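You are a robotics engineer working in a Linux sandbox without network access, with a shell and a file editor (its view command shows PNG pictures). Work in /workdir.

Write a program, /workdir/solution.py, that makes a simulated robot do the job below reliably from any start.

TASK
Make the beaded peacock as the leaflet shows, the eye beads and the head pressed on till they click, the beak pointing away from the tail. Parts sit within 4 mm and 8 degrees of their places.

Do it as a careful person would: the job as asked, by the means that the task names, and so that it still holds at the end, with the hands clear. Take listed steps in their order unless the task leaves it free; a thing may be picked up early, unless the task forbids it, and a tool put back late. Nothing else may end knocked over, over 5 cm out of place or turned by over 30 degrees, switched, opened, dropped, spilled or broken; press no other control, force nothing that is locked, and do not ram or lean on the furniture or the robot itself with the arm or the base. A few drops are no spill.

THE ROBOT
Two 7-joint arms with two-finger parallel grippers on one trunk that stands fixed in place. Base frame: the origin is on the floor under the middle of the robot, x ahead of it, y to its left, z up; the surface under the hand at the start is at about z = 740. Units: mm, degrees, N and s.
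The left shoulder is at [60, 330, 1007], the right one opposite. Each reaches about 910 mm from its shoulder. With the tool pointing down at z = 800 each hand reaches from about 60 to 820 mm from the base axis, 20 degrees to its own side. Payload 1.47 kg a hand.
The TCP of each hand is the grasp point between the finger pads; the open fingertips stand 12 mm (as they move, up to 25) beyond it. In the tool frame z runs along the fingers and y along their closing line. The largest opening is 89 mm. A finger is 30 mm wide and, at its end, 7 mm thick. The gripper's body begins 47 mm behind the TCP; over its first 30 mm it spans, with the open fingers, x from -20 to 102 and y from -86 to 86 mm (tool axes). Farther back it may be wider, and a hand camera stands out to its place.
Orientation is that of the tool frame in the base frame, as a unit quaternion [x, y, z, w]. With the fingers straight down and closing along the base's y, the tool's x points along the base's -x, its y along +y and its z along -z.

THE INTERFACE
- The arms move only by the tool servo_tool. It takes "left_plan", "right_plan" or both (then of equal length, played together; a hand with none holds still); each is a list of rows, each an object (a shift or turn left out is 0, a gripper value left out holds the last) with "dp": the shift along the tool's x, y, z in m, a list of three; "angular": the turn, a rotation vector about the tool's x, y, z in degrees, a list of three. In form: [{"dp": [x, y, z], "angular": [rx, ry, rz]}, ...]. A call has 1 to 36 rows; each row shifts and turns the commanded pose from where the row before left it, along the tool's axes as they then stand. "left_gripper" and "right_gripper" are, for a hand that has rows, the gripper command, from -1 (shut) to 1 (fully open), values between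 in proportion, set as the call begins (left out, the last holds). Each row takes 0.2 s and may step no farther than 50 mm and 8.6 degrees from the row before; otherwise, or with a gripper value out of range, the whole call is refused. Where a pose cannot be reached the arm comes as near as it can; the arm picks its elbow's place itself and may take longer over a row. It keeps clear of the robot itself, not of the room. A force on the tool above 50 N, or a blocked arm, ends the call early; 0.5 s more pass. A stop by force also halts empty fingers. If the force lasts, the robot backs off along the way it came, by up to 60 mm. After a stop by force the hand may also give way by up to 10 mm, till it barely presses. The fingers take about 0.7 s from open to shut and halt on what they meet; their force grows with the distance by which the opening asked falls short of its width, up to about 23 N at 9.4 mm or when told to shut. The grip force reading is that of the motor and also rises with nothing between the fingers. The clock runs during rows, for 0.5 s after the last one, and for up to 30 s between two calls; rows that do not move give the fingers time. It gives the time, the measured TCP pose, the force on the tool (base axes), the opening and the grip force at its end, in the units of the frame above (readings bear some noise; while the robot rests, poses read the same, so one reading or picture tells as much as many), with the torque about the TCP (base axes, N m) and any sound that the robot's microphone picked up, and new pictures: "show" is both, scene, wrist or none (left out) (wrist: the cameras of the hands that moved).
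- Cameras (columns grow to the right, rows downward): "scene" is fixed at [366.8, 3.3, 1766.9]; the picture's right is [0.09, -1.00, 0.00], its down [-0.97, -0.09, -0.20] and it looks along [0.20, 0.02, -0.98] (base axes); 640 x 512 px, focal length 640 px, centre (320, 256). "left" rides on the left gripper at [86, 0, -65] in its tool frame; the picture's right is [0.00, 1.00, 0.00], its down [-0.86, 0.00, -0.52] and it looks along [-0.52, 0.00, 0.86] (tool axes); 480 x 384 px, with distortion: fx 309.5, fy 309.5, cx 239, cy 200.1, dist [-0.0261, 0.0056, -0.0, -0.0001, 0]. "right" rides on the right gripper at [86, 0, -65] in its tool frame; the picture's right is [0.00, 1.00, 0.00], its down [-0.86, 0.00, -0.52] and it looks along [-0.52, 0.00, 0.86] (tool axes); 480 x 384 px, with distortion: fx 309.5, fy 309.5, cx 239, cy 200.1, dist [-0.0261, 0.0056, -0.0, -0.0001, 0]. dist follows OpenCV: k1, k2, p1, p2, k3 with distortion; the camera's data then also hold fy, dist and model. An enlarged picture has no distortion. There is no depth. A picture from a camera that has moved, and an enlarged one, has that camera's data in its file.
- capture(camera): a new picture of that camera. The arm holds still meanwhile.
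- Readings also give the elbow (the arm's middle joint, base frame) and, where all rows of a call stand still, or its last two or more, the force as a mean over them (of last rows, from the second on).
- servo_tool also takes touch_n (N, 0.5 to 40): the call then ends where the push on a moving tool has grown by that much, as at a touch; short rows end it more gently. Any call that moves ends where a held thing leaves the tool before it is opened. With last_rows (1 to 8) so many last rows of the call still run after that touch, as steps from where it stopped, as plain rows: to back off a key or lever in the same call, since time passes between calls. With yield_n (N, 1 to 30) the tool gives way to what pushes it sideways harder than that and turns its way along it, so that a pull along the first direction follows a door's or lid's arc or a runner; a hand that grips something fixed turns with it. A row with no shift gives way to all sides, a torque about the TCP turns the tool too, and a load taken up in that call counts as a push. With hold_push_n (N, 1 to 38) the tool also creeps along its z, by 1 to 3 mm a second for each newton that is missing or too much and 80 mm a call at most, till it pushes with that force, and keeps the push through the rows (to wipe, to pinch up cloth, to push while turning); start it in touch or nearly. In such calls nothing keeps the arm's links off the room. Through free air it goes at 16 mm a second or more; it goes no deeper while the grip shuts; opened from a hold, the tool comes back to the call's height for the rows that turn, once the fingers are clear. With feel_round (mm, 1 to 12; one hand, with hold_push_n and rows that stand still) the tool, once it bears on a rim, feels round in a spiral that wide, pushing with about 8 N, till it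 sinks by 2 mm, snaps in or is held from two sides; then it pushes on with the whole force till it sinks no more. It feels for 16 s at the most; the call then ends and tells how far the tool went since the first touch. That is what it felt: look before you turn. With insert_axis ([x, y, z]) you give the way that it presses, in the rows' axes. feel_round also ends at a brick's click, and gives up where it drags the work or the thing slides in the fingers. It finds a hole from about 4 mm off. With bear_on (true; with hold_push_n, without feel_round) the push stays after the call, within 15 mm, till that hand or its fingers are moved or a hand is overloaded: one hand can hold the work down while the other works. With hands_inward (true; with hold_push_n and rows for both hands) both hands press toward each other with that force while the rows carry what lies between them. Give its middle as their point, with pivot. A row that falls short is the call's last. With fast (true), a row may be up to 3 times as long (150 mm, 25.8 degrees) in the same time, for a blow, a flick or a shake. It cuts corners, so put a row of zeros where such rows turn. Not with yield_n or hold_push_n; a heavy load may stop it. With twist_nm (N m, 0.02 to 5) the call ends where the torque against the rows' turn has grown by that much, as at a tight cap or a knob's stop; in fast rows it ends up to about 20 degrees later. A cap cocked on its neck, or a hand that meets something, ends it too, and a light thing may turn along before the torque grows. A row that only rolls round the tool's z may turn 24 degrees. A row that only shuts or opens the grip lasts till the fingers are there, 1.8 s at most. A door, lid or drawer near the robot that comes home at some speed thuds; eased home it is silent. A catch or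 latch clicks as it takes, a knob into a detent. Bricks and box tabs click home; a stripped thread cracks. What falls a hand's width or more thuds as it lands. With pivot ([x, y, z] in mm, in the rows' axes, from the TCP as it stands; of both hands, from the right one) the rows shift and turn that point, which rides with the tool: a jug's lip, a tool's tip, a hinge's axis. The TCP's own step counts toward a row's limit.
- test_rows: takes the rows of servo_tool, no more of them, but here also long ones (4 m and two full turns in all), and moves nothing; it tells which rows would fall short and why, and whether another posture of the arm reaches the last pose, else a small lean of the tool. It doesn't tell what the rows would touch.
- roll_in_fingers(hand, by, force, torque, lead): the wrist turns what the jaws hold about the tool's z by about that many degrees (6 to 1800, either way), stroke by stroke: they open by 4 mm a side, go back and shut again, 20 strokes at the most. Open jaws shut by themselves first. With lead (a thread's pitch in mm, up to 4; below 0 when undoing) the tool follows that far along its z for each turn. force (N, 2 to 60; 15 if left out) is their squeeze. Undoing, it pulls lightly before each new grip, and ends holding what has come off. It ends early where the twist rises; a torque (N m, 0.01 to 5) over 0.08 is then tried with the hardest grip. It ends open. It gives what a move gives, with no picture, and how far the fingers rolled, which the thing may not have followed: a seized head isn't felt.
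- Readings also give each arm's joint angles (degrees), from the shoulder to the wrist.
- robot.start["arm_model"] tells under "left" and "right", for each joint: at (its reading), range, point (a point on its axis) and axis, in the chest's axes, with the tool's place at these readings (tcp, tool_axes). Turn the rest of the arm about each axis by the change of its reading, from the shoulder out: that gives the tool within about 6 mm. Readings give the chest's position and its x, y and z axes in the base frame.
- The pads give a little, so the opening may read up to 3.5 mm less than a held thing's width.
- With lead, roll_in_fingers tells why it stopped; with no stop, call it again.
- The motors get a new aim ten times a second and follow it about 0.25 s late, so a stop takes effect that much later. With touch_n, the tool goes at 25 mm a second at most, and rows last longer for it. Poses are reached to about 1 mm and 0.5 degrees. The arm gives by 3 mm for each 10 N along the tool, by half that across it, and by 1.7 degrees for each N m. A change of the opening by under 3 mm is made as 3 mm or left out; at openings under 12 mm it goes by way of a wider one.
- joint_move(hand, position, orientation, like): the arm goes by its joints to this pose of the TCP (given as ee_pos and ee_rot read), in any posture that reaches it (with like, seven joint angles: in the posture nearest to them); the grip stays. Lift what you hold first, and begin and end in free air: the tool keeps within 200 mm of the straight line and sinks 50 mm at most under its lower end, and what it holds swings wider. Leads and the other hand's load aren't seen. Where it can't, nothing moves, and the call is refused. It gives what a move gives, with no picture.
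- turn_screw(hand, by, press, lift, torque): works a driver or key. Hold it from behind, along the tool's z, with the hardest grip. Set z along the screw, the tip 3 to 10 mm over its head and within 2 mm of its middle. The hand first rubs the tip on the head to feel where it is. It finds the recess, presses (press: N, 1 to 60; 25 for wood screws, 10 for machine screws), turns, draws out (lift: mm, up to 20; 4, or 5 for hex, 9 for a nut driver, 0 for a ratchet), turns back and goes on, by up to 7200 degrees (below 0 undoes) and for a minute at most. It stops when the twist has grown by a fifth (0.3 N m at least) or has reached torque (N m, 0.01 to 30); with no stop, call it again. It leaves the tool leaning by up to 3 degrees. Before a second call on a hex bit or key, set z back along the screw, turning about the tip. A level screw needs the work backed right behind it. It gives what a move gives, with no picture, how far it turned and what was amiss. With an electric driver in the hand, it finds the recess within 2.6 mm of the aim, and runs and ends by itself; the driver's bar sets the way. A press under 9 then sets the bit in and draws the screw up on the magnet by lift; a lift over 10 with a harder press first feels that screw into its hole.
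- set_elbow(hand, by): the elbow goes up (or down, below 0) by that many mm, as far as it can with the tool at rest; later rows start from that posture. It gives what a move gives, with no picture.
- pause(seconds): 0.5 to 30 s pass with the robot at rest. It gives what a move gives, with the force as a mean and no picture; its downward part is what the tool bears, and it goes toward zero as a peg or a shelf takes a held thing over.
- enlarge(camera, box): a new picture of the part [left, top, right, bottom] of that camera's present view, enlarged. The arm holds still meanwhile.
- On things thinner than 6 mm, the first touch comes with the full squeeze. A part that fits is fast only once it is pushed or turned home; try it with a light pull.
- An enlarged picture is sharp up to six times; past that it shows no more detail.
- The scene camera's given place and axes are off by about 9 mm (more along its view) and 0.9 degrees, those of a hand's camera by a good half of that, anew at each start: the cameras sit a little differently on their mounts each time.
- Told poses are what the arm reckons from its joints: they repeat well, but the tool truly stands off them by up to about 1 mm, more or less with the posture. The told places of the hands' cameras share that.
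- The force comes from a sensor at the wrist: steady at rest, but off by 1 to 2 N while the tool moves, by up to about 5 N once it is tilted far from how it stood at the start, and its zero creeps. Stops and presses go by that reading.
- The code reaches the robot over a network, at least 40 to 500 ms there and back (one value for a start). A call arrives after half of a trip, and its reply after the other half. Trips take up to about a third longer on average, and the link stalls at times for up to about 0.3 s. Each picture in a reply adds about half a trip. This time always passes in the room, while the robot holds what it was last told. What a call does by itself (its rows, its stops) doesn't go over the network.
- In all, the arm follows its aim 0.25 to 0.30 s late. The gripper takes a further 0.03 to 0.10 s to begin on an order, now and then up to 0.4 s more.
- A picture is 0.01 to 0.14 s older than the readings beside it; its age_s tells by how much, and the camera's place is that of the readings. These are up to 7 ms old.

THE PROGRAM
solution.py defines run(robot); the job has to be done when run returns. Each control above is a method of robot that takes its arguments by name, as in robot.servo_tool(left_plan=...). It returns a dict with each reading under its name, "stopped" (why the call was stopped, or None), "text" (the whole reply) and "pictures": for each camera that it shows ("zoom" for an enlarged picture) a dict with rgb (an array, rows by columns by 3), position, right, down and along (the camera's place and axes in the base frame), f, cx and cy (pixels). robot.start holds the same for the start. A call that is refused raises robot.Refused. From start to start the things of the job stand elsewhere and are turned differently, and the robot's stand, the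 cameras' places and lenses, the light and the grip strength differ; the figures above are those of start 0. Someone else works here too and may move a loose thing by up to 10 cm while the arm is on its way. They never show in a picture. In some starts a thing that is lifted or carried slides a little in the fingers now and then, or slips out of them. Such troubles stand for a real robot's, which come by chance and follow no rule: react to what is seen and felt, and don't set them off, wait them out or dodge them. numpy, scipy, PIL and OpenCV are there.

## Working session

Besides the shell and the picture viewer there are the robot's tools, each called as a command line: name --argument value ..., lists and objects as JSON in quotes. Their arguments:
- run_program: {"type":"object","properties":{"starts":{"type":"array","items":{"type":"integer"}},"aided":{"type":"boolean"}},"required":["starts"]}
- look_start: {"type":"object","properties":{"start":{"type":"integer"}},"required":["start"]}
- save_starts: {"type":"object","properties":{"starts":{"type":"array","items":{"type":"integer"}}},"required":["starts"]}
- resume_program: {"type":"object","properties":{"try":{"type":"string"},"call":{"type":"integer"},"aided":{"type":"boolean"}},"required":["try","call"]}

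Start 0 reads:
t: 0.0
left_ee_pos: [411.1, 212.2, 1085.6]
left_ee_rot: [0.0, 1.0, 0.0, 0.0]
left_wrist_force: [0.0, 0.2, 0.0]
left_ft_torque: [-0.02, 0.0, 0.0]
left_opening: 88.9
left_gripper_force: 0.0
left_joint angles: [37.1, -21.7, -14.9, 118.1, -5.5, 83.0, -156.1]
left_elbow: [19.0, 378.0, 1298.1]
right_ee_pos: [443.1, -132.9, 1020.4]
right_ee_rot: [0.0, 1.0, 0.0, 0.0]
right_wrist_force: [0.0, 0.0, -0.1]
right_ft_torque: [0.0, 0.0, 0.0]
right_opening: 88.9
right_gripper_force: 0.0
right_joint angles: [54.2, -10.0, -25.0, 117.9, -4.5, 71.3, -149.1]
right_elbow: [75.9, -346.0, 1304.1]
chest position: [-0.1, -0.1, 1007.2]
chest axes: [[1.0, 0.0, 0.0], [0.0, 1.0, 0.0], [0.0, 0.0, 1.0]]
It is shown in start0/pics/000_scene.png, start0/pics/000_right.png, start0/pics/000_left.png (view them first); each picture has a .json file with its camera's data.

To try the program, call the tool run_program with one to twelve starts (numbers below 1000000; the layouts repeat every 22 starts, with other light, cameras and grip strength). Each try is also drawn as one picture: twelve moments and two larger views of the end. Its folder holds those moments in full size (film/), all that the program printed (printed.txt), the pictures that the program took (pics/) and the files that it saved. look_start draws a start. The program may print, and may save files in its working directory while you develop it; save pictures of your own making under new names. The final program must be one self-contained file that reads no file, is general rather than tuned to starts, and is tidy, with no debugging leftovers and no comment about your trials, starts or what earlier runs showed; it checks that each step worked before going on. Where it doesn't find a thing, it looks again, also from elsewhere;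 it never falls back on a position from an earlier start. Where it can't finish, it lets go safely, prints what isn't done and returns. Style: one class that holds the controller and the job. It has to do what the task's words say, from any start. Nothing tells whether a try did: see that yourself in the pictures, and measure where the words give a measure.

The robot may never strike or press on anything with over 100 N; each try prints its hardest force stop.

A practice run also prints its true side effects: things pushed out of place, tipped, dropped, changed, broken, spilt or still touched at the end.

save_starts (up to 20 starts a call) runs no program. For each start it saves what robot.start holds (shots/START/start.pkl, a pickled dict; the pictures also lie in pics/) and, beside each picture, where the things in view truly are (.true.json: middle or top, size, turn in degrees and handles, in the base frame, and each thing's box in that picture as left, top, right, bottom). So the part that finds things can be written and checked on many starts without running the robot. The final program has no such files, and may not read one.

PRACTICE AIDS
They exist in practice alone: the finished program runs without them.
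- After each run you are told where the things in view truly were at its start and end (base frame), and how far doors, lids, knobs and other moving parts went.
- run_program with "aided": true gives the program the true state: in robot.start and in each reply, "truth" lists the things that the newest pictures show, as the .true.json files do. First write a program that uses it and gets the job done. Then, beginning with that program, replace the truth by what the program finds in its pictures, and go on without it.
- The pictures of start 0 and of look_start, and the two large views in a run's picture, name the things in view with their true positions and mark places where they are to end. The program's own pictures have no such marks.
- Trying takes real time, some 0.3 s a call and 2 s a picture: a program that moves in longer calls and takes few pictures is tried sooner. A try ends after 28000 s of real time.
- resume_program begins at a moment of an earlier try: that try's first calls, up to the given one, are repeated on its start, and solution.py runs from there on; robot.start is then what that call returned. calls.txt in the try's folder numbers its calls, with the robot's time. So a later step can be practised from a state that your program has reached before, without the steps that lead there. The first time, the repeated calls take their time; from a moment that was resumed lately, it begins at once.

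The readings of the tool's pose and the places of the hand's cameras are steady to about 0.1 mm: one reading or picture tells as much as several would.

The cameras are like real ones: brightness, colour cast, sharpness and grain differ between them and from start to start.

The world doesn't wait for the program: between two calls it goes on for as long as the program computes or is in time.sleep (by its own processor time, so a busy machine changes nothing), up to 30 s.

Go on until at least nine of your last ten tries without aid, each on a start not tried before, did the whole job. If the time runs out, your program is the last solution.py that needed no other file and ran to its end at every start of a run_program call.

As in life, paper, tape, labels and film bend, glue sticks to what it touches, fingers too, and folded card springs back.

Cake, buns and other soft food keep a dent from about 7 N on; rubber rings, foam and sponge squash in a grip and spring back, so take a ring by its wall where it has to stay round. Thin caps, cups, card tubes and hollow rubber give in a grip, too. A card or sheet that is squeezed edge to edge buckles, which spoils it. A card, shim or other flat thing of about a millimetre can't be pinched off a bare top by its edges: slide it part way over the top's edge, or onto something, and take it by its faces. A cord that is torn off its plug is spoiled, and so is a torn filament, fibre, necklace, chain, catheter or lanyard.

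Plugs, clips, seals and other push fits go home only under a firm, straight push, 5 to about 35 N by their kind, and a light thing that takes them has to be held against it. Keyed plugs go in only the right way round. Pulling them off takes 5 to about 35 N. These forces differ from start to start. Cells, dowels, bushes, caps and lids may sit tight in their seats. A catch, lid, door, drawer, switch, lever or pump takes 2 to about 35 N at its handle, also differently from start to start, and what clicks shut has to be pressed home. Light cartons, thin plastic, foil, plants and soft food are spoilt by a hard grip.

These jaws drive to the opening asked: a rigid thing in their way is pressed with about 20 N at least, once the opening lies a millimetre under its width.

```bash
cd /workdir; ls -laR . | head -50; cat start0/pics/*.json; nproc; free -g; python3 -c "import cv2, scipy, numpy; print(cv2.__version__, scipy.__version__, numpy.__version__)"
```

```text
.:
total 16
drwxr-xr-x  4 agent agent 4096 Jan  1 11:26 .
drwxr-xr-x 22 root  root  4096 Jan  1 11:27 ..
drwxr-xr-x  2 agent agent 4096 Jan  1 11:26 pics
drwxr-xr-x  3 agent agent 4096 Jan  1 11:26 start0

./pics:
total 8
drwxr-xr-x 2 agent agent 4096 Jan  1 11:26 .
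drwxr-xr-x 4 agent agent 4096 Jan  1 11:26 ..

./start0:
total 12
drwxr-xr-x 3 agent agent 4096 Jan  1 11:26 .
drwxr-xr-x 4 agent agent 4096 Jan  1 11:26 ..
drwxr-xr-x 2 agent agent 4096 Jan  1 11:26 pics

./start0/pics:
total 1012
drwxr-xr-x 2 agent agent   4096 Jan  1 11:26 .
drwxr-xr-x 3 agent agent   4096 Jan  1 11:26 ..
-rw-r--r-- 1 agent agent    269 Jan  1  1970 000_left.json
-rw-r--r-- 1 agent agent 277913 Jan  1  1970 000_left.png
-rw-r--r-- 1 agent agent    271 Jan  1  1970 000_right.json
-rw-r--r-- 1 agent agent 220143 Jan  1  1970 000_right.png
-rw-r--r-- 1 agent agent    191 Jan  1  1970 000_scene.json
-rw-r--r-- 1 agent agent 513042 Jan  1  1970 000_scene.png
{"position": [324.5, 212.2, 1150.3], "right": [-0.0018, 1.0, 0.0001], "down": [0.8559, 0.0015, 0.5171], "along": [0.5171, 0.001, -0.8559], "f": 309.5, "cx": 239.0, "cy": 200.1, "fy": 309.5, "dist": [-0.0261, 0.0056, -0.0, -0.0001, 0], "model": "radial", "age_s": 0.036}{"position": [357.9, -131.7, 1084.8], "right": [-0.0015, 1.0, 0.0001], "down": [0.8556, 0.0012, 0.5176], "along": [0.5176, 0.0009, -0.8556], "f": 309.5, "cx": 239.0, "cy": 200.1, "fy": 309.5, "dist": [-0.0261, 0.0056, -0.0, -0.0001, 0], "model": "radial", "age_s": 0.032}{"position": [366.8, 3.3, 1766.9], "right": [0.0943, -0.9955, 0.0], "down": [-0.9747, -0.0923, -0.2037], "along": [0.2028, 0.0192, -0.979], "f": 640.0, "cx": 320.0, "cy": 256.0, "age_s": 0.1}2
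               total        used        free      shared  buff/cache   available
Mem:               3           0           3           0           0           3
Swap:              0           0           0
4.12.0 1.16.1 2.3.5
```

View /workdir/start0/pics/000_scene.png

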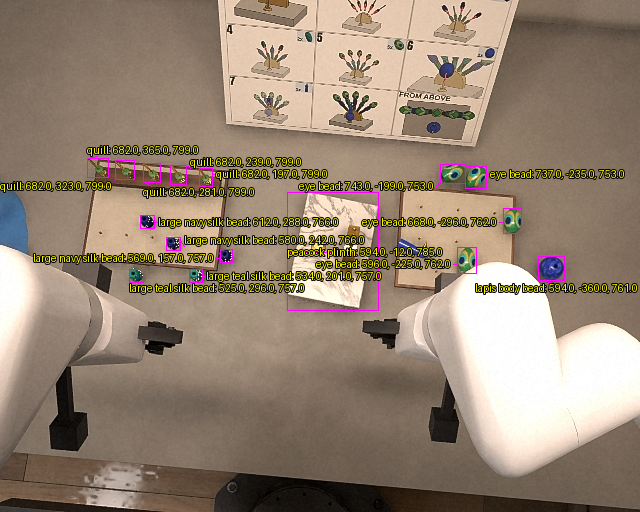

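View /workdir/start0/pics/000_right.png

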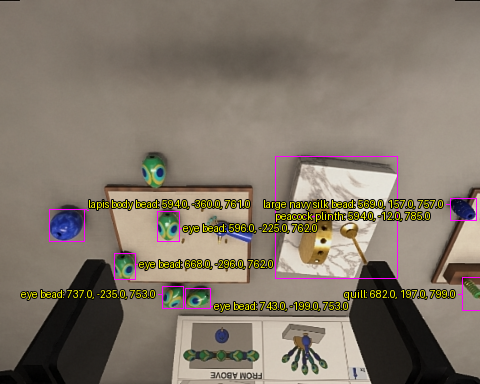

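View /workdir/start0/pics/000_left.png

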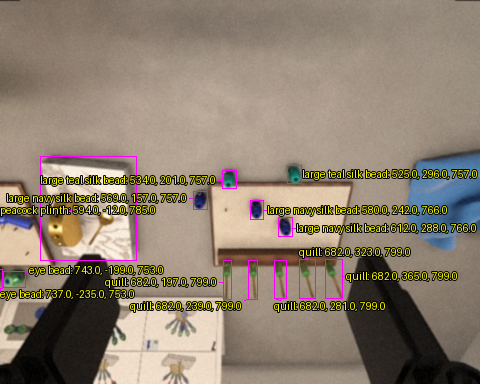

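save_starts --starts '[0,1,2,3,4,5,6,7,8,9,10,11,12,13,14,15,16,17,18,19]'

```text
shots/0: start.pkl, pics/000_scene.true.json, pics/000_right.true.json, pics/000_left.true.json
shots/1: start.pkl, pics/000_scene.true.json, pics/000_right.true.json, pics/000_left.true.json
shots/2: start.pkl, pics/000_scene.true.json, pics/000_right.true.json, pics/000_left.true.json
shots/3: start.pkl, pics/000_scene.true.json, pics/000_right.true.json, pics/000_left.true.json
shots/4: start.pkl, pics/000_scene.true.json, pics/000_right.true.json, pics/000_left.true.json
shots/5: start.pkl, pics/000_scene.true.json, pics/000_right.true.json, pics/000_left.true.json
shots/6: start.pkl, pics/000_scene.true.json, pics/000_right.true.json, pics/000_left.true.json
shots/7: start.pkl, pics/000_scene.true.json, pics/000_right.true.json, pics/000_left.true.json
shots/8: start.pkl, pics/000_scene.true.json, pics/000_right.true.json, pics/000_left.true.json
shots/9: start.pkl, pics/000_scene.true.json, pics/000_right.true.json, pics/000_left.true.json
shots/10: start.pkl, pics/000_scene.true.json, pics/000_right.true.json, pics/000_left.true.json
shots/11: start.pkl, pics/000_scene.true.json, pics/000_right.true.json, pics/000_left.true.json
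shots/12: start.pkl, pics/000_scene.true.json, pics/000_right.true.json, pics/000_left.true.json
shots/13: start.pkl, pics/000_scene.true.json, pics/000_right.true.json, pics/000_left.true.json
shots/14: start.pkl, pics/000_scene.true.json, pics/000_right.true.json, pics/000_left.true.json
shots/15: start.pkl, pics/000_scene.true.json, pics/000_right.true.json, pics/000_left.true.json
shots/16: start.pkl, pics/000_scene.true.json, pics/000_right.true.json, pics/000_left.true.json
shots/17: start.pkl, pics/000_scene.true.json, pics/000_right.true.json, pics/000_left.true.json
shots/18: start.pkl, pics/000_scene.true.json, pics/000_right.true.json, pics/000_left.true.json
shots/19: start.pkl, pics/000_scene.true.json, pics/000_right.true.json, pics/000_left.true.json
```

```bash
cd /workdir; ls -R shots | head -30; ls pics | head; cat shots/0/*.true.json shots/0/pics/*.true.json | head -300
```

```text
shots:
0
1
10
11
12
13
14
15
16
17
18
19
2
3
4
5
6
7
8
9

shots/0:
pics
start.pkl

shots/0/pics:
000_left.json
000_left.png
000_left.true.json
{"time_s": 0.0, "things": [{"name": "peacock plinth", "centre": [594.0, -12.0, 785.0], "size": [170.0, 116.0, 90.0], "yaw": 174.0, "tilt": 0, "foot_top_z": [740.0, 830.0], "box": [40, 156, 136, 260]}, {"name": "quill", "centre": [682.0, 365.0, 799.0], "size": [12.0, 12.0, 100.0], "yaw": 90.0, "tilt": 2, "foot_top_z": [749.0, 849.0], "box": [325, 259, 342, 298]}, {"name": "large navy silk bead", "centre": [569.0, 157.0, 757.0], "size": [19.0, 19.0, 34.0], "yaw": -169.0, "tilt": 0, "foot_top_z": [740.0, 774.0], "box": [193, 191, 207, 209]}, {"name": "quill", "centre": [682.0, 323.0, 799.0], "size": [12.0, 12.0, 100.0], "yaw": 90.0, "tilt": 2, "foot_top_z": [749.0, 849.0], "box": [299, 259, 315, 298]}, {"name": "large teal silk bead",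 "centre": [525.0, 296.0, 757.0], "size": [19.0, 19.0, 34.0], "yaw": -87.0, "tilt": 0, "foot_top_z": [740.0, 774.0], "box": [287, 165, 301, 183]}, {"name": "quill", "centre": [682.0, 281.0, 799.0], "size": [12.0, 12.0, 100.0], "yaw": 90.0, "tilt": 2, "foot_top_z": [749.0, 849.0], "box": [274, 260, 286, 298]}, {"name": "large navy silk bead", "centre": [580.0, 242.0, 766.0], "size": [19.0, 19.0, 34.0], "yaw": -88.0, "tilt": 0, "foot_top_z": [749.0, 783.0], "box": [250, 200, 263, 219]}, {"name": "quill", "centre": [682.0, 239.0, 799.0], "size": [12.0, 12.0, 100.0], "yaw": 90.0, "tilt": 2, "foot_top_z": [749.0, 849.0], "box": [248, 260, 257, 299]}, {"name": "large teal silk bead", "centre": [534.0, 201.0, 757.0], "size": [19.0, 19.0, 34.0], "yaw": -27.0, "tilt": 0, "foot_top_z": [740.0, 774.0], "box": [222, 170, 236, 188]}, {"name": "quill", "centre": [682.0, 197.0, 799.0], "size": [12.0, 12.0, 100.0], "yaw": 90.0, "tilt": 2, "foot_top_z": [749.0, 849.0], "box": [223, 260, 231, 299]}, {"name": "large navy silk bead", "centre": [612.0, 288.0, 766.0], "size": [19.0, 19.0, 34.0], "yaw": 102.0, "tilt": 0, "foot_top_z": [749.0, 783.0], "box": [278, 217, 292, 236]}, {"name": "lapis body bead", "centre": [594.0, -360.0, 761.0], "size": [38.0, 38.0, 42.0], "yaw": 177.0, "tilt": 0, "foot_top_z": [740.0, 782.0]}, {"name": "eye bead", "centre": [743.0, -199.0, 753.0], "size": [27.0, 27.0, 41.0], "yaw": 21.0, "tilt": 92, "foot_top_z": [736.0, 770.0], "box": [3, 271, 25, 287]}, {"name": "eye bead", "centre": [596.0, -225.0, 762.0], "size": [27.0, 27.0, 41.0], "yaw": 80.0, "tilt": 90, "foot_top_z": [749.0, 776.0]}, {"name": "eye bead", "centre": [737.0, -235.0, 753.0], "size": [27.0, 27.0, 41.0], "yaw": 55.0, "tilt": 92, "foot_top_z": [736.0, 770.0], "box": [-12, 269, 2, 288]}, {"name":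 "eye bead", "centre": [668.0, -296.0, 762.0], "size": [27.0, 27.0, 41.0], "yaw": 85.0, "tilt": 90, "foot_top_z": [749.0, 776.0]}]}{"time_s": 0.0, "things": [{"name": "peacock plinth", "centre": [594.0, -12.0, 785.0], "size": [170.0, 116.0, 90.0], "yaw": 174.0, "tilt": 0, "foot_top_z": [740.0, 830.0], "box": [275, 156, 397, 278]}, {"name": "quill", "centre": [682.0, 365.0, 799.0], "size": [12.0, 12.0, 100.0], "yaw": 90.0, "tilt": 2, "foot_top_z": [749.0, 849.0]}, {"name": "large navy silk bead", "centre": [569.0, 157.0, 757.0], "size": [19.0, 19.0, 34.0], "yaw": -169.0, "tilt": 0, "foot_top_z": [740.0, 774.0], "box": [450, 198, 476, 220]}, {"name": "quill", "centre": [682.0, 323.0, 799.0], "size": [12.0, 12.0, 100.0], "yaw": 90.0, "tilt": 2, "foot_top_z": [749.0, 849.0]}, {"name": "large teal silk bead", "centre": [525.0, 296.0, 757.0], "size": [19.0, 19.0, 34.0], "yaw": -87.0, "tilt": 0, "foot_top_z": [740.0, 774.0]}, {"name": "quill", "centre": [682.0, 281.0, 799.0], "size": [12.0, 12.0, 100.0], "yaw": 90.0, "tilt": 2, "foot_top_z": [749.0, 849.0]}, {"name": "large navy silk bead", "centre": [580.0, 242.0, 766.0], "size": [19.0, 19.0, 34.0], "yaw": -88.0, "tilt": 0, "foot_top_z": [749.0, 783.0]}, {"name": "quill", "centre": [682.0, 239.0, 799.0], "size": [12.0, 12.0, 100.0], "yaw": 90.0, "tilt": 2, "foot_top_z": [749.0, 849.0]}, {"name": "large teal silk bead", "centre": [534.0, 201.0, 757.0], "size": [19.0, 19.0, 34.0], "yaw": -27.0, "tilt": 0, "foot_top_z": [740.0, 774.0]}, {"name": "quill", "centre": [682.0, 197.0, 799.0], "size": [12.0, 12.0, 100.0], "yaw": 90.0, "tilt": 2, "foot_top_z": [749.0, 849.0], "box": [462, 277, 490, 310]}, {"name": "large navy silk bead", "centre": [612.0, 288.0, 766.0], "size": [19.0, 19.0, 34.0], "yaw": 102.0, "tilt": 0, "foot_top_z": [749.0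, 783.0]}, {"name": "lapis body bead", "centre": [594.0, -360.0, 761.0], "size": [38.0, 38.0, 42.0], "yaw": 177.0, "tilt": 0, "foot_top_z": [740.0, 782.0], "box": [49, 209, 84, 241]}, {"name": "eye bead", "centre": [743.0, -199.0, 753.0], "size": [27.0, 27.0, 41.0], "yaw": 21.0, "tilt": 92, "foot_top_z": [736.0, 770.0], "box": [185, 288, 210, 308]}, {"name": "eye bead", "centre": [596.0, -225.0, 762.0], "size": [27.0, 27.0, 41.0], "yaw": 80.0, "tilt": 90, "foot_top_z": [749.0, 776.0], "box": [157, 211, 179, 241]}, {"name": "eye bead", "centre": [737.0, -235.0, 753.0], "size": [27.0, 27.0, 41.0], "yaw": 55.0, "tilt": 92, "foot_top_z": [736.0, 770.0], "box": [162, 286, 183, 308]}, {"name": "eye bead", "centre": [668.0, -296.0, 762.0], "size": [27.0, 27.0, 41.0], "yaw": 85.0, "tilt": 90, "foot_top_z": [749.0, 776.0], "box": [114, 253, 135, 279]}]}{"time_s": 0.0, "things": [{"name": "peacock plinth", "centre": [594.0, -12.0, 785.0], "size": [170.0, 116.0, 90.0], "yaw": 174.0, "tilt": 0, "foot_top_z": [740.0, 830.0], "box": [287, 192, 378, 310]}, {"name": "quill", "centre": [682.0, 365.0, 799.0], "size": [12.0, 12.0, 100.0], "yaw": 90.0, "tilt": 2, "foot_top_z": [749.0, 849.0], "box": [87, 158, 108, 177]}, {"name": "large navy silk bead", "centre": [569.0, 157.0, 757.0], "size": [19.0, 19.0, 34.0], "yaw": -169.0, "tilt": 0, "foot_top_z": [740.0, 774.0], "box": [220, 249, 232, 262]}, {"name": "quill", "centre": [682.0, 323.0, 799.0], "size": [12.0, 12.0, 100.0], "yaw": 90.0, "tilt": 2, "foot_top_z": [749.0, 849.0], "box": [115, 160, 134, 179]}, {"name": "large teal silk bead", "centre": [525.0, 296.0, 757.0], "size": [19.0, 19.0, 34.0], "yaw": -87.0, "tilt": 0, "foot_top_z": [740.0, 774.0], "box": [129, 269, 143, 282]}, {"name": "quill", "centre": [682.0, 281.0, 799.0], "size":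 [12.0, 12.0, 100.0], "yaw": 90.0, "tilt": 2, "foot_top_z": [749.0, 849.0], "box": [143, 163, 160, 182]}, {"name": "large navy silk bead", "centre": [580.0, 242.0, 766.0], "size": [19.0, 19.0, 34.0], "yaw": -88.0, "tilt": 0, "foot_top_z": [749.0, 783.0], "box": [166, 237, 180, 250]}, {"name": "quill", "centre": [682.0, 239.0, 799.0], "size": [12.0, 12.0, 100.0], "yaw": 90.0, "tilt": 2, "foot_top_z": [749.0, 849.0], "box": [170, 165, 186, 184]}, {"name": "large teal silk bead", "centre": [534.0, 201.0, 757.0], "size": [19.0, 19.0, 34.0], "yaw": -27.0, "tilt": 0, "foot_top_z": [740.0, 774.0], "box": [189, 269, 202, 282]}, {"name": "quill", "centre": [682.0, 197.0, 799.0], "size": [12.0, 12.0, 100.0], "yaw": 90.0, "tilt": 2, "foot_top_z": [749.0, 849.0], "box": [199, 168, 212, 186]}, {"name": "large navy silk bead", "centre": [612.0, 288.0, 766.0], "size": [19.0, 19.0, 34.0], "yaw": 102.0, "tilt": 0, "foot_top_z": [749.0, 783.0], "box": [140, 215, 154, 228]}, {"name": "lapis body bead", "centre": [594.0, -360.0, 761.0], "size": [38.0, 38.0, 42.0], "yaw": 177.0, "tilt": 0, "foot_top_z": [740.0, 782.0], "box": [538, 256, 564, 280]}, {"name": "eye bead", "centre": [743.0, -199.0, 753.0], "size": [27.0, 27.0, 41.0], "yaw": 21.0, "tilt": 92, "foot_top_z": [736.0, 770.0], "box": [440, 164, 465, 183]}, {"name": "eye bead", "centre": [596.0, -225.0, 762.0], "size": [27.0, 27.0, 41.0], "yaw": 80.0, "tilt": 90, "foot_top_z": [749.0, 776.0], "box": [457, 247, 476, 273]}, {"name": "eye bead", "centre": [737.0, -235.0, 753.0], "size": [27.0, 27.0, 41.0], "yaw": 55.0, "tilt": 92, "foot_top_z": [736.0, 770.0], "box": [465, 166, 486, 188]}, {"name": "eye bead", "centre": [668.0, -296.0, 762.0], "size": [27.0, 27.0, 41.0], "yaw": 85.0, "tilt": 90, "foot_top_z": [749.0, 776.0], "box": [503,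 208, 521, 233]}]}cat: 'shots/0/*.true.json': No such file or directory
```

```bash
cd /workdir; cat > show_truth.py <<'EOF'
import json,sys,glob
for s in sys.argv[1:]:
    seen={}
    for f in sorted(glob.glob(f'shots/{s}/pics/*.true.json')):
        for t in json.load(open(f))['things']:
            seen[(t['name'],tuple(t['centre']))]=t
    print('start',s)
    for k in sorted(seen):
        t=seen[k]
        print('  ',t['name'],t['centre'],t['size'],'yaw',t['yaw'],'tilt',t['tilt'],t['foot_top_z'],{a:b for a,b in t.items() if a not in('name','centre','size','yaw','tilt','foot_top_z','box')} or '')
EOF
python3 show_truth.py 0 1 2 3 4 5
python3 -c "
import pickle
d=pickle.load(open('shots/0/start.pkl','rb'))
for k,v in d.items():
    if k=='pictures':
        for c,p in v.items(): print(c,{a:(b if a!='rgb' else b.shape) for a,b in p.items()})
    else: print(k,repr(v))
"
```

```text
start 0
   eye bead [596.0, -225.0, 762.0] [27.0, 27.0, 41.0] yaw 80.0 tilt 90 [749.0, 776.0] 
   eye bead [668.0, -296.0, 762.0] [27.0, 27.0, 41.0] yaw 85.0 tilt 90 [749.0, 776.0] 
   eye bead [737.0, -235.0, 753.0] [27.0, 27.0, 41.0] yaw 55.0 tilt 92 [736.0, 770.0] 
   eye bead [743.0, -199.0, 753.0] [27.0, 27.0, 41.0] yaw 21.0 tilt 92 [736.0, 770.0] 
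   lapis body bead [594.0, -360.0, 761.0] [38.0, 38.0, 42.0] yaw 177.0 tilt 0 [740.0, 782.0] 
   large navy silk bead [569.0, 157.0, 757.0] [19.0, 19.0, 34.0] yaw -169.0 tilt 0 [740.0, 774.0] 
   large navy silk bead [580.0, 242.0, 766.0] [19.0, 19.0, 34.0] yaw -88.0 tilt 0 [749.0, 783.0] 
   large navy silk bead [612.0, 288.0, 766.0] [19.0, 19.0, 34.0] yaw 102.0 tilt 0 [749.0, 783.0] 
   large teal silk bead [525.0, 296.0, 757.0] [19.0, 19.0, 34.0] yaw -87.0 tilt 0 [740.0, 774.0] 
   large teal silk bead [534.0, 201.0, 757.0] [19.0, 19.0, 34.0] yaw -27.0 tilt 0 [740.0, 774.0] 
   peacock plinth [594.0, -12.0, 785.0] [170.0, 116.0, 90.0] yaw 174.0 tilt 0 [740.0, 830.0] 
   quill [682.0, 197.0, 799.0] [12.0, 12.0, 100.0] yaw 90.0 tilt 2 [749.0, 849.0] 
   quill [682.0, 239.0, 799.0] [12.0, 12.0, 100.0] yaw 90.0 tilt 2 [749.0, 849.0] 
   quill [682.0, 281.0, 799.0] [12.0, 12.0, 100.0] yaw 90.0 tilt 2 [749.0, 849.0] 
   quill [682.0, 323.0, 799.0] [12.0, 12.0, 100.0] yaw 90.0 tilt 2 [749.0, 849.0] 
   quill [682.0, 365.0, 799.0] [12.0, 12.0, 100.0] yaw 90.0 tilt 2 [749.0, 849.0] 
start 1
   eye bead [596.0, -197.0, 762.0] [27.0, 27.0, 41.0] yaw -59.0 tilt 90 [749.0, 776.0] 
   eye bead [638.0, -309.0, 762.0] [27.0, 27.0, 41.0] yaw 51.0 tilt 90 [749.0, 776.0] 
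   eye bead [657.0, -229.0, 762.0] [27.0, 27.0, 41.0] yaw 21.0 tilt 90 [749.0, 776.0] 
   eye bead [738.0, -242.0, 753.0] [27.0, 27.0, 41.0] yaw -13.0 tilt 105 [731.0, 774.0] 
   lapis body bead [538.0, -411.0, 761.0] [38.0, 38.0, 42.0] yaw 149.0 tilt 0 [740.0, 782.0] 
   large navy silk bead [605.0, 195.0, 766.0] [19.0, 19.0, 34.0] yaw 54.0 tilt 0 [749.0, 783.0] 
   large navy silk bead [651.0, 257.0, 766.0] [19.0, 19.0, 34.0] yaw 28.0 tilt 0 [749.0, 783.0] 
   large navy silk bead [652.0, 127.0, 766.0] [19.0, 19.0, 34.0] yaw -81.0 tilt 0 [749.0, 783.0] 
   large teal silk bead [566.0, 140.0, 766.0] [19.0, 19.0, 34.0] yaw -13.0 tilt 0 [749.0, 783.0] 
   large teal silk bead [727.0, 306.0, 757.0] [19.0, 19.0, 34.0] yaw 62.0 tilt 0 [740.0, 774.0] 
   peacock plinth [616.0, -7.0, 785.0] [170.0, 116.0, 90.0] yaw -64.0 tilt 0 [740.0, 830.0] 
   quill [681.0, 315.0, 799.0] [12.0, 12.0, 100.0] yaw 90.0 tilt 2 [749.0, 849.0] 
   quill [682.0, 147.0, 799.0] [12.0, 12.0, 100.0] yaw 90.0 tilt 2 [749.0, 849.0] 
   quill [682.0, 189.0, 799.0] [12.0, 12.0, 100.0] yaw 90.0 tilt 2 [749.0, 849.0] 
   quill [682.0, 231.0, 799.0] [12.0, 12.0, 100.0] yaw 90.0 tilt 2 [749.0, 849.0] 
   quill [682.0, 273.0, 799.0] [12.0, 12.0, 100.0] yaw 90.0 tilt 2 [749.0, 849.0] 
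start 2
   eye bead [470.0, -277.0, 753.0] [27.0, 27.0, 41.0] yaw -137.0 tilt 92 [736.0, 770.0] 
   eye bead [577.0, -200.0, 769.0] [27.0, 27.0, 41.0] yaw 90.0 tilt 0 [749.0, 790.0] 
   eye bead [623.0, -340.0, 762.0] [27.0, 27.0, 41.0] yaw -47.0 tilt 92 [745.0, 779.0] 
   eye bead [696.0, -210.0, 753.0] [27.0, 27.0, 41.0] yaw 72.0 tilt 92 [736.0, 770.0] 
   lapis body bead [503.0, -326.0, 770.0] [38.0, 38.0, 42.0] yaw -50.0 tilt 0 [749.0, 791.0] 
   large navy silk bead [462.0, 167.0, 757.0] [19.0, 19.0, 34.0] yaw 139.0 tilt 0 [740.0, 774.0] 
   large navy silk bead [583.0, 339.0, 766.0] [19.0, 19.0, 34.0] yaw -146.0 tilt 0 [749.0, 783.0] 
   large navy silk bead [591.0, 183.0, 766.0] [19.0, 19.0, 34.0] yaw -178.0 tilt 0 [749.0, 783.0] 
   large teal silk bead [559.0, 123.0, 766.0] [19.0, 19.0, 34.0] yaw 131.0 tilt 0 [749.0, 783.0] 
   large teal silk bead [712.0, 272.0, 757.0] [19.0, 19.0, 34.0] yaw 101.0 tilt 0 [740.0, 774.0] 
   peacock plinth [551.0, -46.0, 785.0] [170.0, 116.0, 90.0] yaw -142.0 tilt 0 [740.0, 830.0] 
   quill [631.0, 315.0, 799.0] [12.0, 12.0, 100.0] yaw 90.0 tilt 2 [749.0, 849.0] 
   quill [632.0, 147.0, 799.0] [12.0, 12.0, 100.0] yaw 90.0 tilt 2 [749.0, 849.0] 
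   quill [632.0, 189.0, 799.0] [12.0, 12.0, 100.0] yaw 90.0 tilt 2 [749.0, 849.0] 
   quill [632.0, 231.0, 799.0] [12.0, 12.0, 100.0] yaw 90.0 tilt 2 [749.0, 849.0] 
   quill [632.0, 273.0, 799.0] [12.0, 12.0, 100.0] yaw 90.0 tilt 2 [749.0, 849.0] 
start 3
   eye bead [491.0, -216.0, 753.0] [27.0, 27.0, 41.0] yaw -29.0 tilt 105 [729.0, 776.0] 
   eye bead [619.0, -163.0, 762.0] [27.0, 27.0, 41.0] yaw -5.0 tilt 90 [749.0, 776.0] 
   eye bead [651.0, -260.0, 762.0] [27.0, 27.0, 41.0] yaw 79.0 tilt 90 [749.0, 776.0] 
   eye bead [732.0, -187.0, 754.0] [27.0, 27.0, 41.0] yaw 48.0 tilt 87 [737.0, 771.0] 
   lapis body bead [536.0, -355.0, 761.0] [38.0, 38.0, 42.0] yaw 64.0 tilt 0 [740.0, 782.0] 
   large navy silk bead [513.0, 277.0, 757.0] [19.0, 19.0, 34.0] yaw -139.0 tilt 0 [740.0, 774.0] 
   large navy silk bead [555.0, 179.0, 766.0] [19.0, 19.0, 34.0] yaw -6.0 tilt 0 [749.0, 783.0] 
   large navy silk bead [754.0, 343.0, 757.0] [19.0, 19.0, 34.0] yaw -2.0 tilt 0 [740.0, 774.0] 
   large teal silk bead [630.0, 217.0, 766.0] [19.0, 19.0, 34.0] yaw -1.0 tilt 0 [749.0, 783.0] 
   large teal silk bead [707.0, 161.0, 757.0] [19.0, 19.0, 34.0] yaw 34.0 tilt 0 [740.0, 774.0] 
   peacock plinth [604.0, 23.0, 785.0] [170.0, 116.0, 90.0] yaw -21.0 tilt 0 [740.0, 830.0] 
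   quill [681.0, 281.0, 799.0] [12.0, 12.0, 100.0] yaw 90.0 tilt 2 [749.0, 849.0] 
   quill [681.0, 323.0, 799.0] [12.0, 12.0, 100.0] yaw 90.0 tilt 2 [749.0, 849.0] 
   quill [681.0, 365.0, 799.0] [12.0, 12.0, 100.0] yaw 90.0 tilt 2 [749.0, 849.0] 
   quill [682.0, 197.0, 799.0] [12.0, 12.0, 100.0] yaw 90.0 tilt 2 [749.0, 849.0] 
   quill [682.0, 239.0, 799.0] [12.0, 12.0, 100.0] yaw 90.0 tilt 2 [749.0, 849.0] 
start 4
   eye bead [581.0, -299.0, 762.0] [27.0, 27.0, 41.0] yaw 59.0 tilt 92 [745.0, 779.0] 
   eye bead [702.0, -358.0, 762.0] [27.0, 27.0, 41.0] yaw 9.0 tilt 92 [745.0, 779.0] 
   eye bead [740.0, -261.0, 753.0] [27.0, 27.0, 41.0] yaw -128.0 tilt 90 [740.0, 767.0] 
   eye bead [749.0, -353.0, 753.0] [27.0, 27.0, 41.0] yaw -84.0 tilt 90 [740.0, 767.0] 
   lapis body bead [529.0, -376.0, 761.0] [38.0, 38.0, 42.0] yaw -147.0 tilt 0 [740.0, 782.0] 
   large navy silk bead [590.0, 264.0, 766.0] [19.0, 19.0, 34.0] yaw 90.0 tilt 0 [749.0, 783.0] 
   large navy silk bead [750.0, 254.0, 757.0] [19.0, 19.0, 34.0] yaw -38.0 tilt 0 [740.0, 774.0] 
   large navy silk bead [765.0, 127.0, 757.0] [19.0, 19.0, 34.0] yaw -65.0 tilt 0 [740.0, 774.0] 
   large teal silk bead [533.0, 140.0, 757.0] [19.0, 19.0, 34.0] yaw -40.0 tilt 0 [740.0, 774.0] 
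   large teal silk bead [711.0, 59.0, 757.0] [19.0, 19.0, 34.0] yaw -35.0 tilt 0 [740.0, 774.0] 
   peacock plinth [593.0, -47.0, 785.0] [170.0, 116.0, 90.0] yaw -90.0 tilt 0 [740.0, 830.0] 
   quill [682.0, 97.0, 799.0] [12.0, 12.0, 100.0] yaw 90.0 tilt 2 [749.0, 849.0] 
   quill [682.0, 139.0, 799.0] [12.0, 12.0, 100.0] yaw 90.0 tilt 2 [749.0, 849.0] 
   quill [682.0, 181.0, 799.0] [12.0, 12.0, 100.0] yaw 90.0 tilt 2 [749.0, 849.0] 
   quill [682.0, 223.0, 799.0] [12.0, 12.0, 100.0] yaw 90.0 tilt 2 [749.0, 849.0] 
   quill [682.0, 265.0, 799.0] [12.0, 12.0, 100.0] yaw 90.0 tilt 2 [749.0, 849.0] 
start 5
   eye bead [648.0, -163.0, 762.0] [27.0, 27.0, 41.0] yaw -124.0 tilt 92 [745.0, 779.0] 
   eye bead [680.0, -210.0, 769.0] [27.0, 27.0, 41.0] yaw 90.0 tilt 0 [749.0, 790.0] 
   eye bead [738.0, -232.0, 753.0] [27.0, 27.0, 41.0] yaw 50.0 tilt 92 [736.0, 770.0] 
   eye bead [752.0, -300.0, 753.0] [27.0, 27.0, 41.0] yaw -53.0 tilt 92 [736.0, 770.0] 
   lapis body bead [545.0, -336.0, 759.0] [38.0, 38.0, 42.0] yaw -36.0 tilt 83 [734.0, 784.0] 
   large navy silk bead [549.0, 330.0, 766.0] [19.0, 19.0, 34.0] yaw -115.0 tilt 0 [749.0, 783.0] 
   large navy silk bead [558.0, 404.0, 757.0] [19.0, 19.0, 34.0] yaw -128.0 tilt 0 [740.0, 774.0] 
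   large navy silk bead [630.0, 202.0, 766.0] [19.0, 19.0, 34.0] yaw 162.0 tilt 0 [749.0, 783.0] 
   large teal silk bead [526.0, 264.0, 757.0] [19.0, 19.0, 34.0] yaw -2.0 tilt 0 [740.0, 774.0] 
   large teal silk bead [622.0, 374.0, 766.0] [19.0, 19.0, 34.0] yaw 105.0 tilt 0 [749.0, 783.0] 
   peacock plinth [600.0, -5.0, 785.0] [170.0, 116.0, 90.0] yaw 11.0 tilt 0 [740.0, 830.0] 
   quill [682.0, 197.0, 799.0] [12.0, 12.0, 100.0] yaw 90.0 tilt 2 [749.0, 849.0] 
   quill [682.0, 239.0, 799.0] [12.0, 12.0, 100.0] yaw 90.0 tilt 2 [749.0, 849.0] 
   quill [682.0, 281.0, 799.0] [12.0, 12.0, 100.0] yaw 90.0 tilt 2 [749.0, 849.0] 
   quill [682.0, 323.0, 799.0] [12.0, 12.0, 100.0] yaw 90.0 tilt 2 [749.0, 849.0] 
   quill [682.0, 365.0, 799.0] [12.0, 12.0, 100.0] yaw 90.0 tilt 2 [749.0, 849.0] 
stopped None
text 't: 0.0\nleft_ee_pos: [411.1, 212.2, 1085.6]\nleft_ee_rot: [0.0, 1.0, 0.0, 0.0]\nleft_wrist_force: [0.0, 0.2, 0.0]\nleft_ft_torque: [-0.02, 0.0, 0.0]\nleft_opening: 88.9\nleft_gripper_force: 0.0\nleft_joint angles: [37.1, -21.7, -14.9, 118.1, -5.5, 83.0, -156.1]\nleft_elbow: [19.0, 378.0, 1298.1]\nright_ee_pos: [443.1, -132.9, 1020.4]\nright_ee_rot: [0.0, 1.0, 0.0, 0.0]\nright_wrist_force: [0.0, 0.0, -0.1]\nright_ft_torque: [0.0, 0.0, 0.0]\nright_opening: 88.9\nright_gripper_force: 0.0\nright_joint angles: [54.2, -10.0, -25.0, 117.9, -4.5, 71.3, -149.1]\nright_elbow: [75.9, -346.0, 1304.1]\nchest position: [-0.1, -0.1, 1007.2]\nchest axes: [[1.0, 0.0, 0.0], [0.0, 1.0, 0.0], [0.0, 0.0, 1.0]]'
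t 0.0
left_ee_pos [411.1, 212.2, 1085.6]
left_ee_rot [0.0, 1.0, 0.0, 0.0]
left_wrist_force [0.0, 0.2, 0.0]
left_ft_torque [-0.02, 0.0, 0.0]
left_opening 88.9
left_gripper_force 0.0
left_joint angles [37.1, -21.7, -14.9, 118.1, -5.5, 83.0, -156.1]
left_elbow [19.0, 378.0, 1298.1]
right_ee_pos [443.1, -132.9, 1020.4]
right_ee_rot [0.0, 1.0, 0.0, 0.0]
right_wrist_force [0.0, 0.0, -0.1]
right_ft_torque [0.0, 0.0, 0.0]
right_opening 88.9
right_gripper_force 0.0
right_joint angles [54.2, -10.0, -25.0, 117.9, -4.5, 71.3, -149.1]
right_elbow [75.9, -346.0, 1304.1]
chest position [-0.1, -0.1, 1007.2]
chest axes [[1.0, 0.0, 0.0], [0.0, 1.0, 0.0], [0.0, 0.0, 1.0]]
scene {'position': array([ 366.8,    3.3, 1766.9]), 'right': array([ 0.0943, -0.9955,  0.    ]), 'down': array([-0.9747, -0.0923, -0.2037]), 'along': array([ 0.2028,  0.0192, -0.979 ]), 'f': 640.0, 'cx': 320.0, 'cy': 256.0, 'age_s': 0.1, 'rgb': (512, 640, 3)}
right {'position': array([ 357.9, -131.7, 1084.8]), 'right': array([-1.5e-03,  1.0e+00,  1.0e-04]), 'down': array([0.8556, 0.0012, 0.5176]), 'along': array([ 0.5176,  0.0009, -0.8556]), 'f': 309.5, 'cx': 239.0, 'cy': 200.1, 'fy': 309.5, 'dist': array([-0.0261,  0.0056, -0.    , -0.0001,  0.    ]), 'model': 'radial', 'age_s': 0.032, 'rgb': (384, 480, 3)}
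left {'position': array([ 324.5,  212.2, 1150.3]), 'right': array([-1.8e-03,  1.0e+00,  1.0e-04]), 'down': array([0.8559, 0.0015, 0.5171]), 'along': array([ 0.5171,  0.001 , -0.8559]), 'f': 309.5, 'cx': 239.0, 'cy': 200.1, 'fy': 309.5, 'dist': array([-0.0261,  0.0056, -0.    , -0.0001,  0.    ]), 'model': 'radial', 'age_s': 0.036, 'rgb': (384, 480, 3)}
arm_model {'left': {'at': [37.11, -21.68, -14.92, 118.11, -5.48, 82.97, -156.09], 'range': [[-175.0, 175.0], [-116.0, 118.0], [-175.0, 175.0], [-3.0, 181.0], [-175.0, 175.0], [-95.0, 178.0], [-175.0, 175.0]], 'point': [[60.0, 330.0, 0.0], [60.0, 330.0, 0.0], [-26.3, 395.3, 272.3], [19.4, 377.6, 291.0], [341.9, 243.0, 325.4], [341.9, 243.0, 325.4], [411.3, 212.2, 228.4]], 'axis': [[0.0, 0.0, -1.0], [0.6033, 0.7975, 0.0], [0.2946, -0.2229, -0.9293], [0.3922, 0.9149, -0.0951], [-0.9074, 0.4018, 0.123], [0.4048, 0.9144, -0.0003], [0.0008, 0.0, 1.0]], 'slides': [False, False, False, False, False, False, False], 'tcp': [411.2, 212.2, 78.6], 'tool_axes': [[-1.0, -0.0006, 0.0008], [-0.0006, 1.0, 0.0], [-0.0008, 0.0, -1.0]]}, 'right': {'at': [54.2, -10.04, -25.01, 117.86, -4.45, 71.32, -149.06], 'range': [[-175.0, 175.0], [-116.0, 118.0], [-175.0, 175.0], [-3.0, 181.0], [-175.0, 175.0], [-95.0, 178.0], [-175.0, 175.0]], 'point': [[60.0, -330.0, 0.0], [60.0, -330.0, 0.0], [30.1, -371.4, 288.5], [75.5, -346.4, 296.8], [378.1, -172.0, 260.2], [378.1, -172.0, 260.2], [443.2, -132.8, 163.2]], 'axis': [[0.0, 0.0, 1.0], [-0.811, 0.585, 0.0], [-0.102, -0.1414, 0.9847], [-0.4915, 0.8677, 0.0737], [0.8123, 0.4873, -0.3205], [-0.5144, 0.8575, 0.0002], [-0.0002, 0.0001, -1.0]], 'slides': [False, False, False, False, False, False, False], 'tcp': [443.2, -132.8, 13.4], 'tool_axes': [[-1.0, -0.0003, 0.0002], [-0.0003, 1.0, 0.0001], [-0.0002, 0.0001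, -1.0]]}}
```

```bash
cd /workdir; mkdir -p v; python3 -c "
import cv2,numpy as np
for k in range(0,20,4):
    ims=[cv2.imread(f'shots/{s}/pics/000_scene.png') for s in range(k,k+4)]
    cv2.imwrite(f'v/sc{k}.png',np.vstack([np.hstack(ims[:2]),np.hstack(ims[2:])]))
"; which gcc g++ cc; python3 -m pip list 2>/dev/null
```

```text
which: no gcc in (/usr/local/sbin:/usr/local/bin:/usr/sbin:/usr/bin:/sbin:/bin)
which: no g++ in (/usr/local/sbin:/usr/local/bin:/usr/sbin:/usr/bin:/sbin:/bin)
which: no cc in (/usr/local/sbin:/usr/local/bin:/usr/sbin:/usr/bin:/sbin:/bin)
```

View /workdir/v/sc0.png

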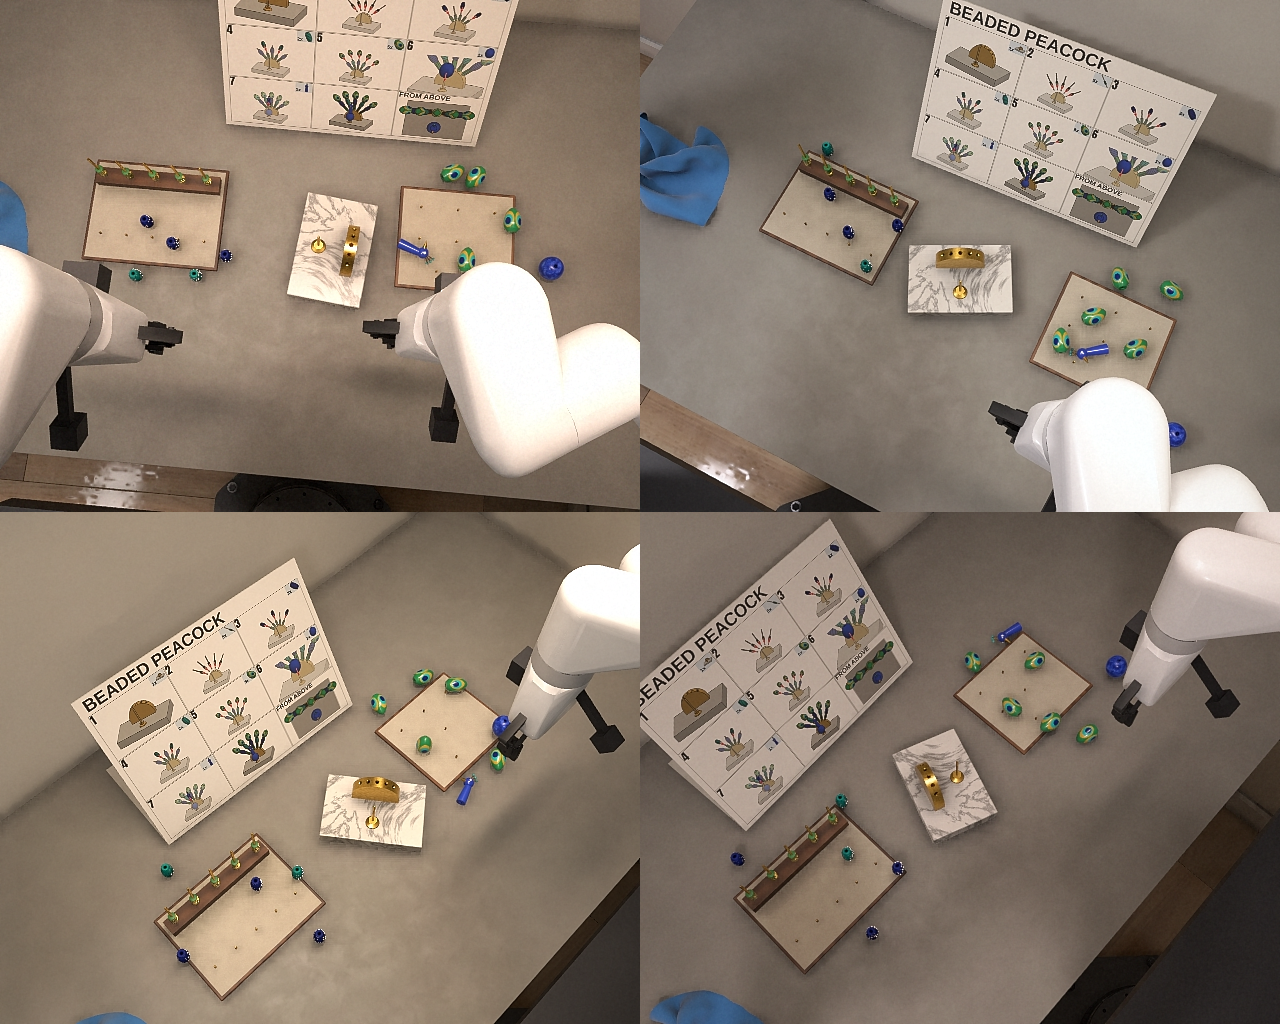

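View /workdir/v/sc4.png

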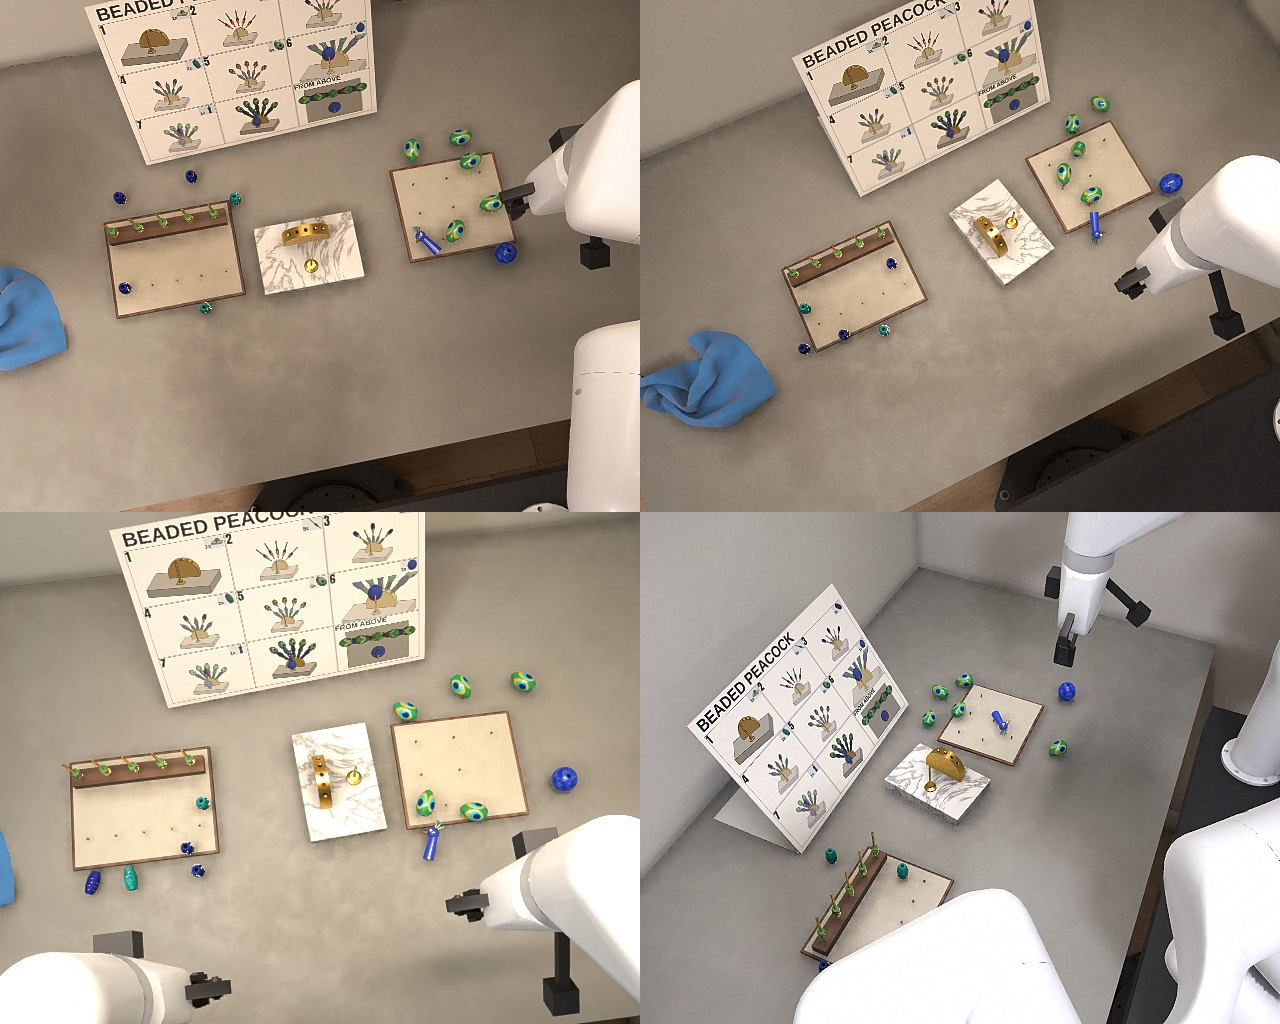

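save_starts --starts '[20,21]'

```text
shots/20: start.pkl, pics/000_scene.true.json, pics/000_right.true.json, pics/000_left.true.json
shots/21: start.pkl, pics/000_scene.true.json, pics/000_right.true.json, pics/000_left.true.json
```

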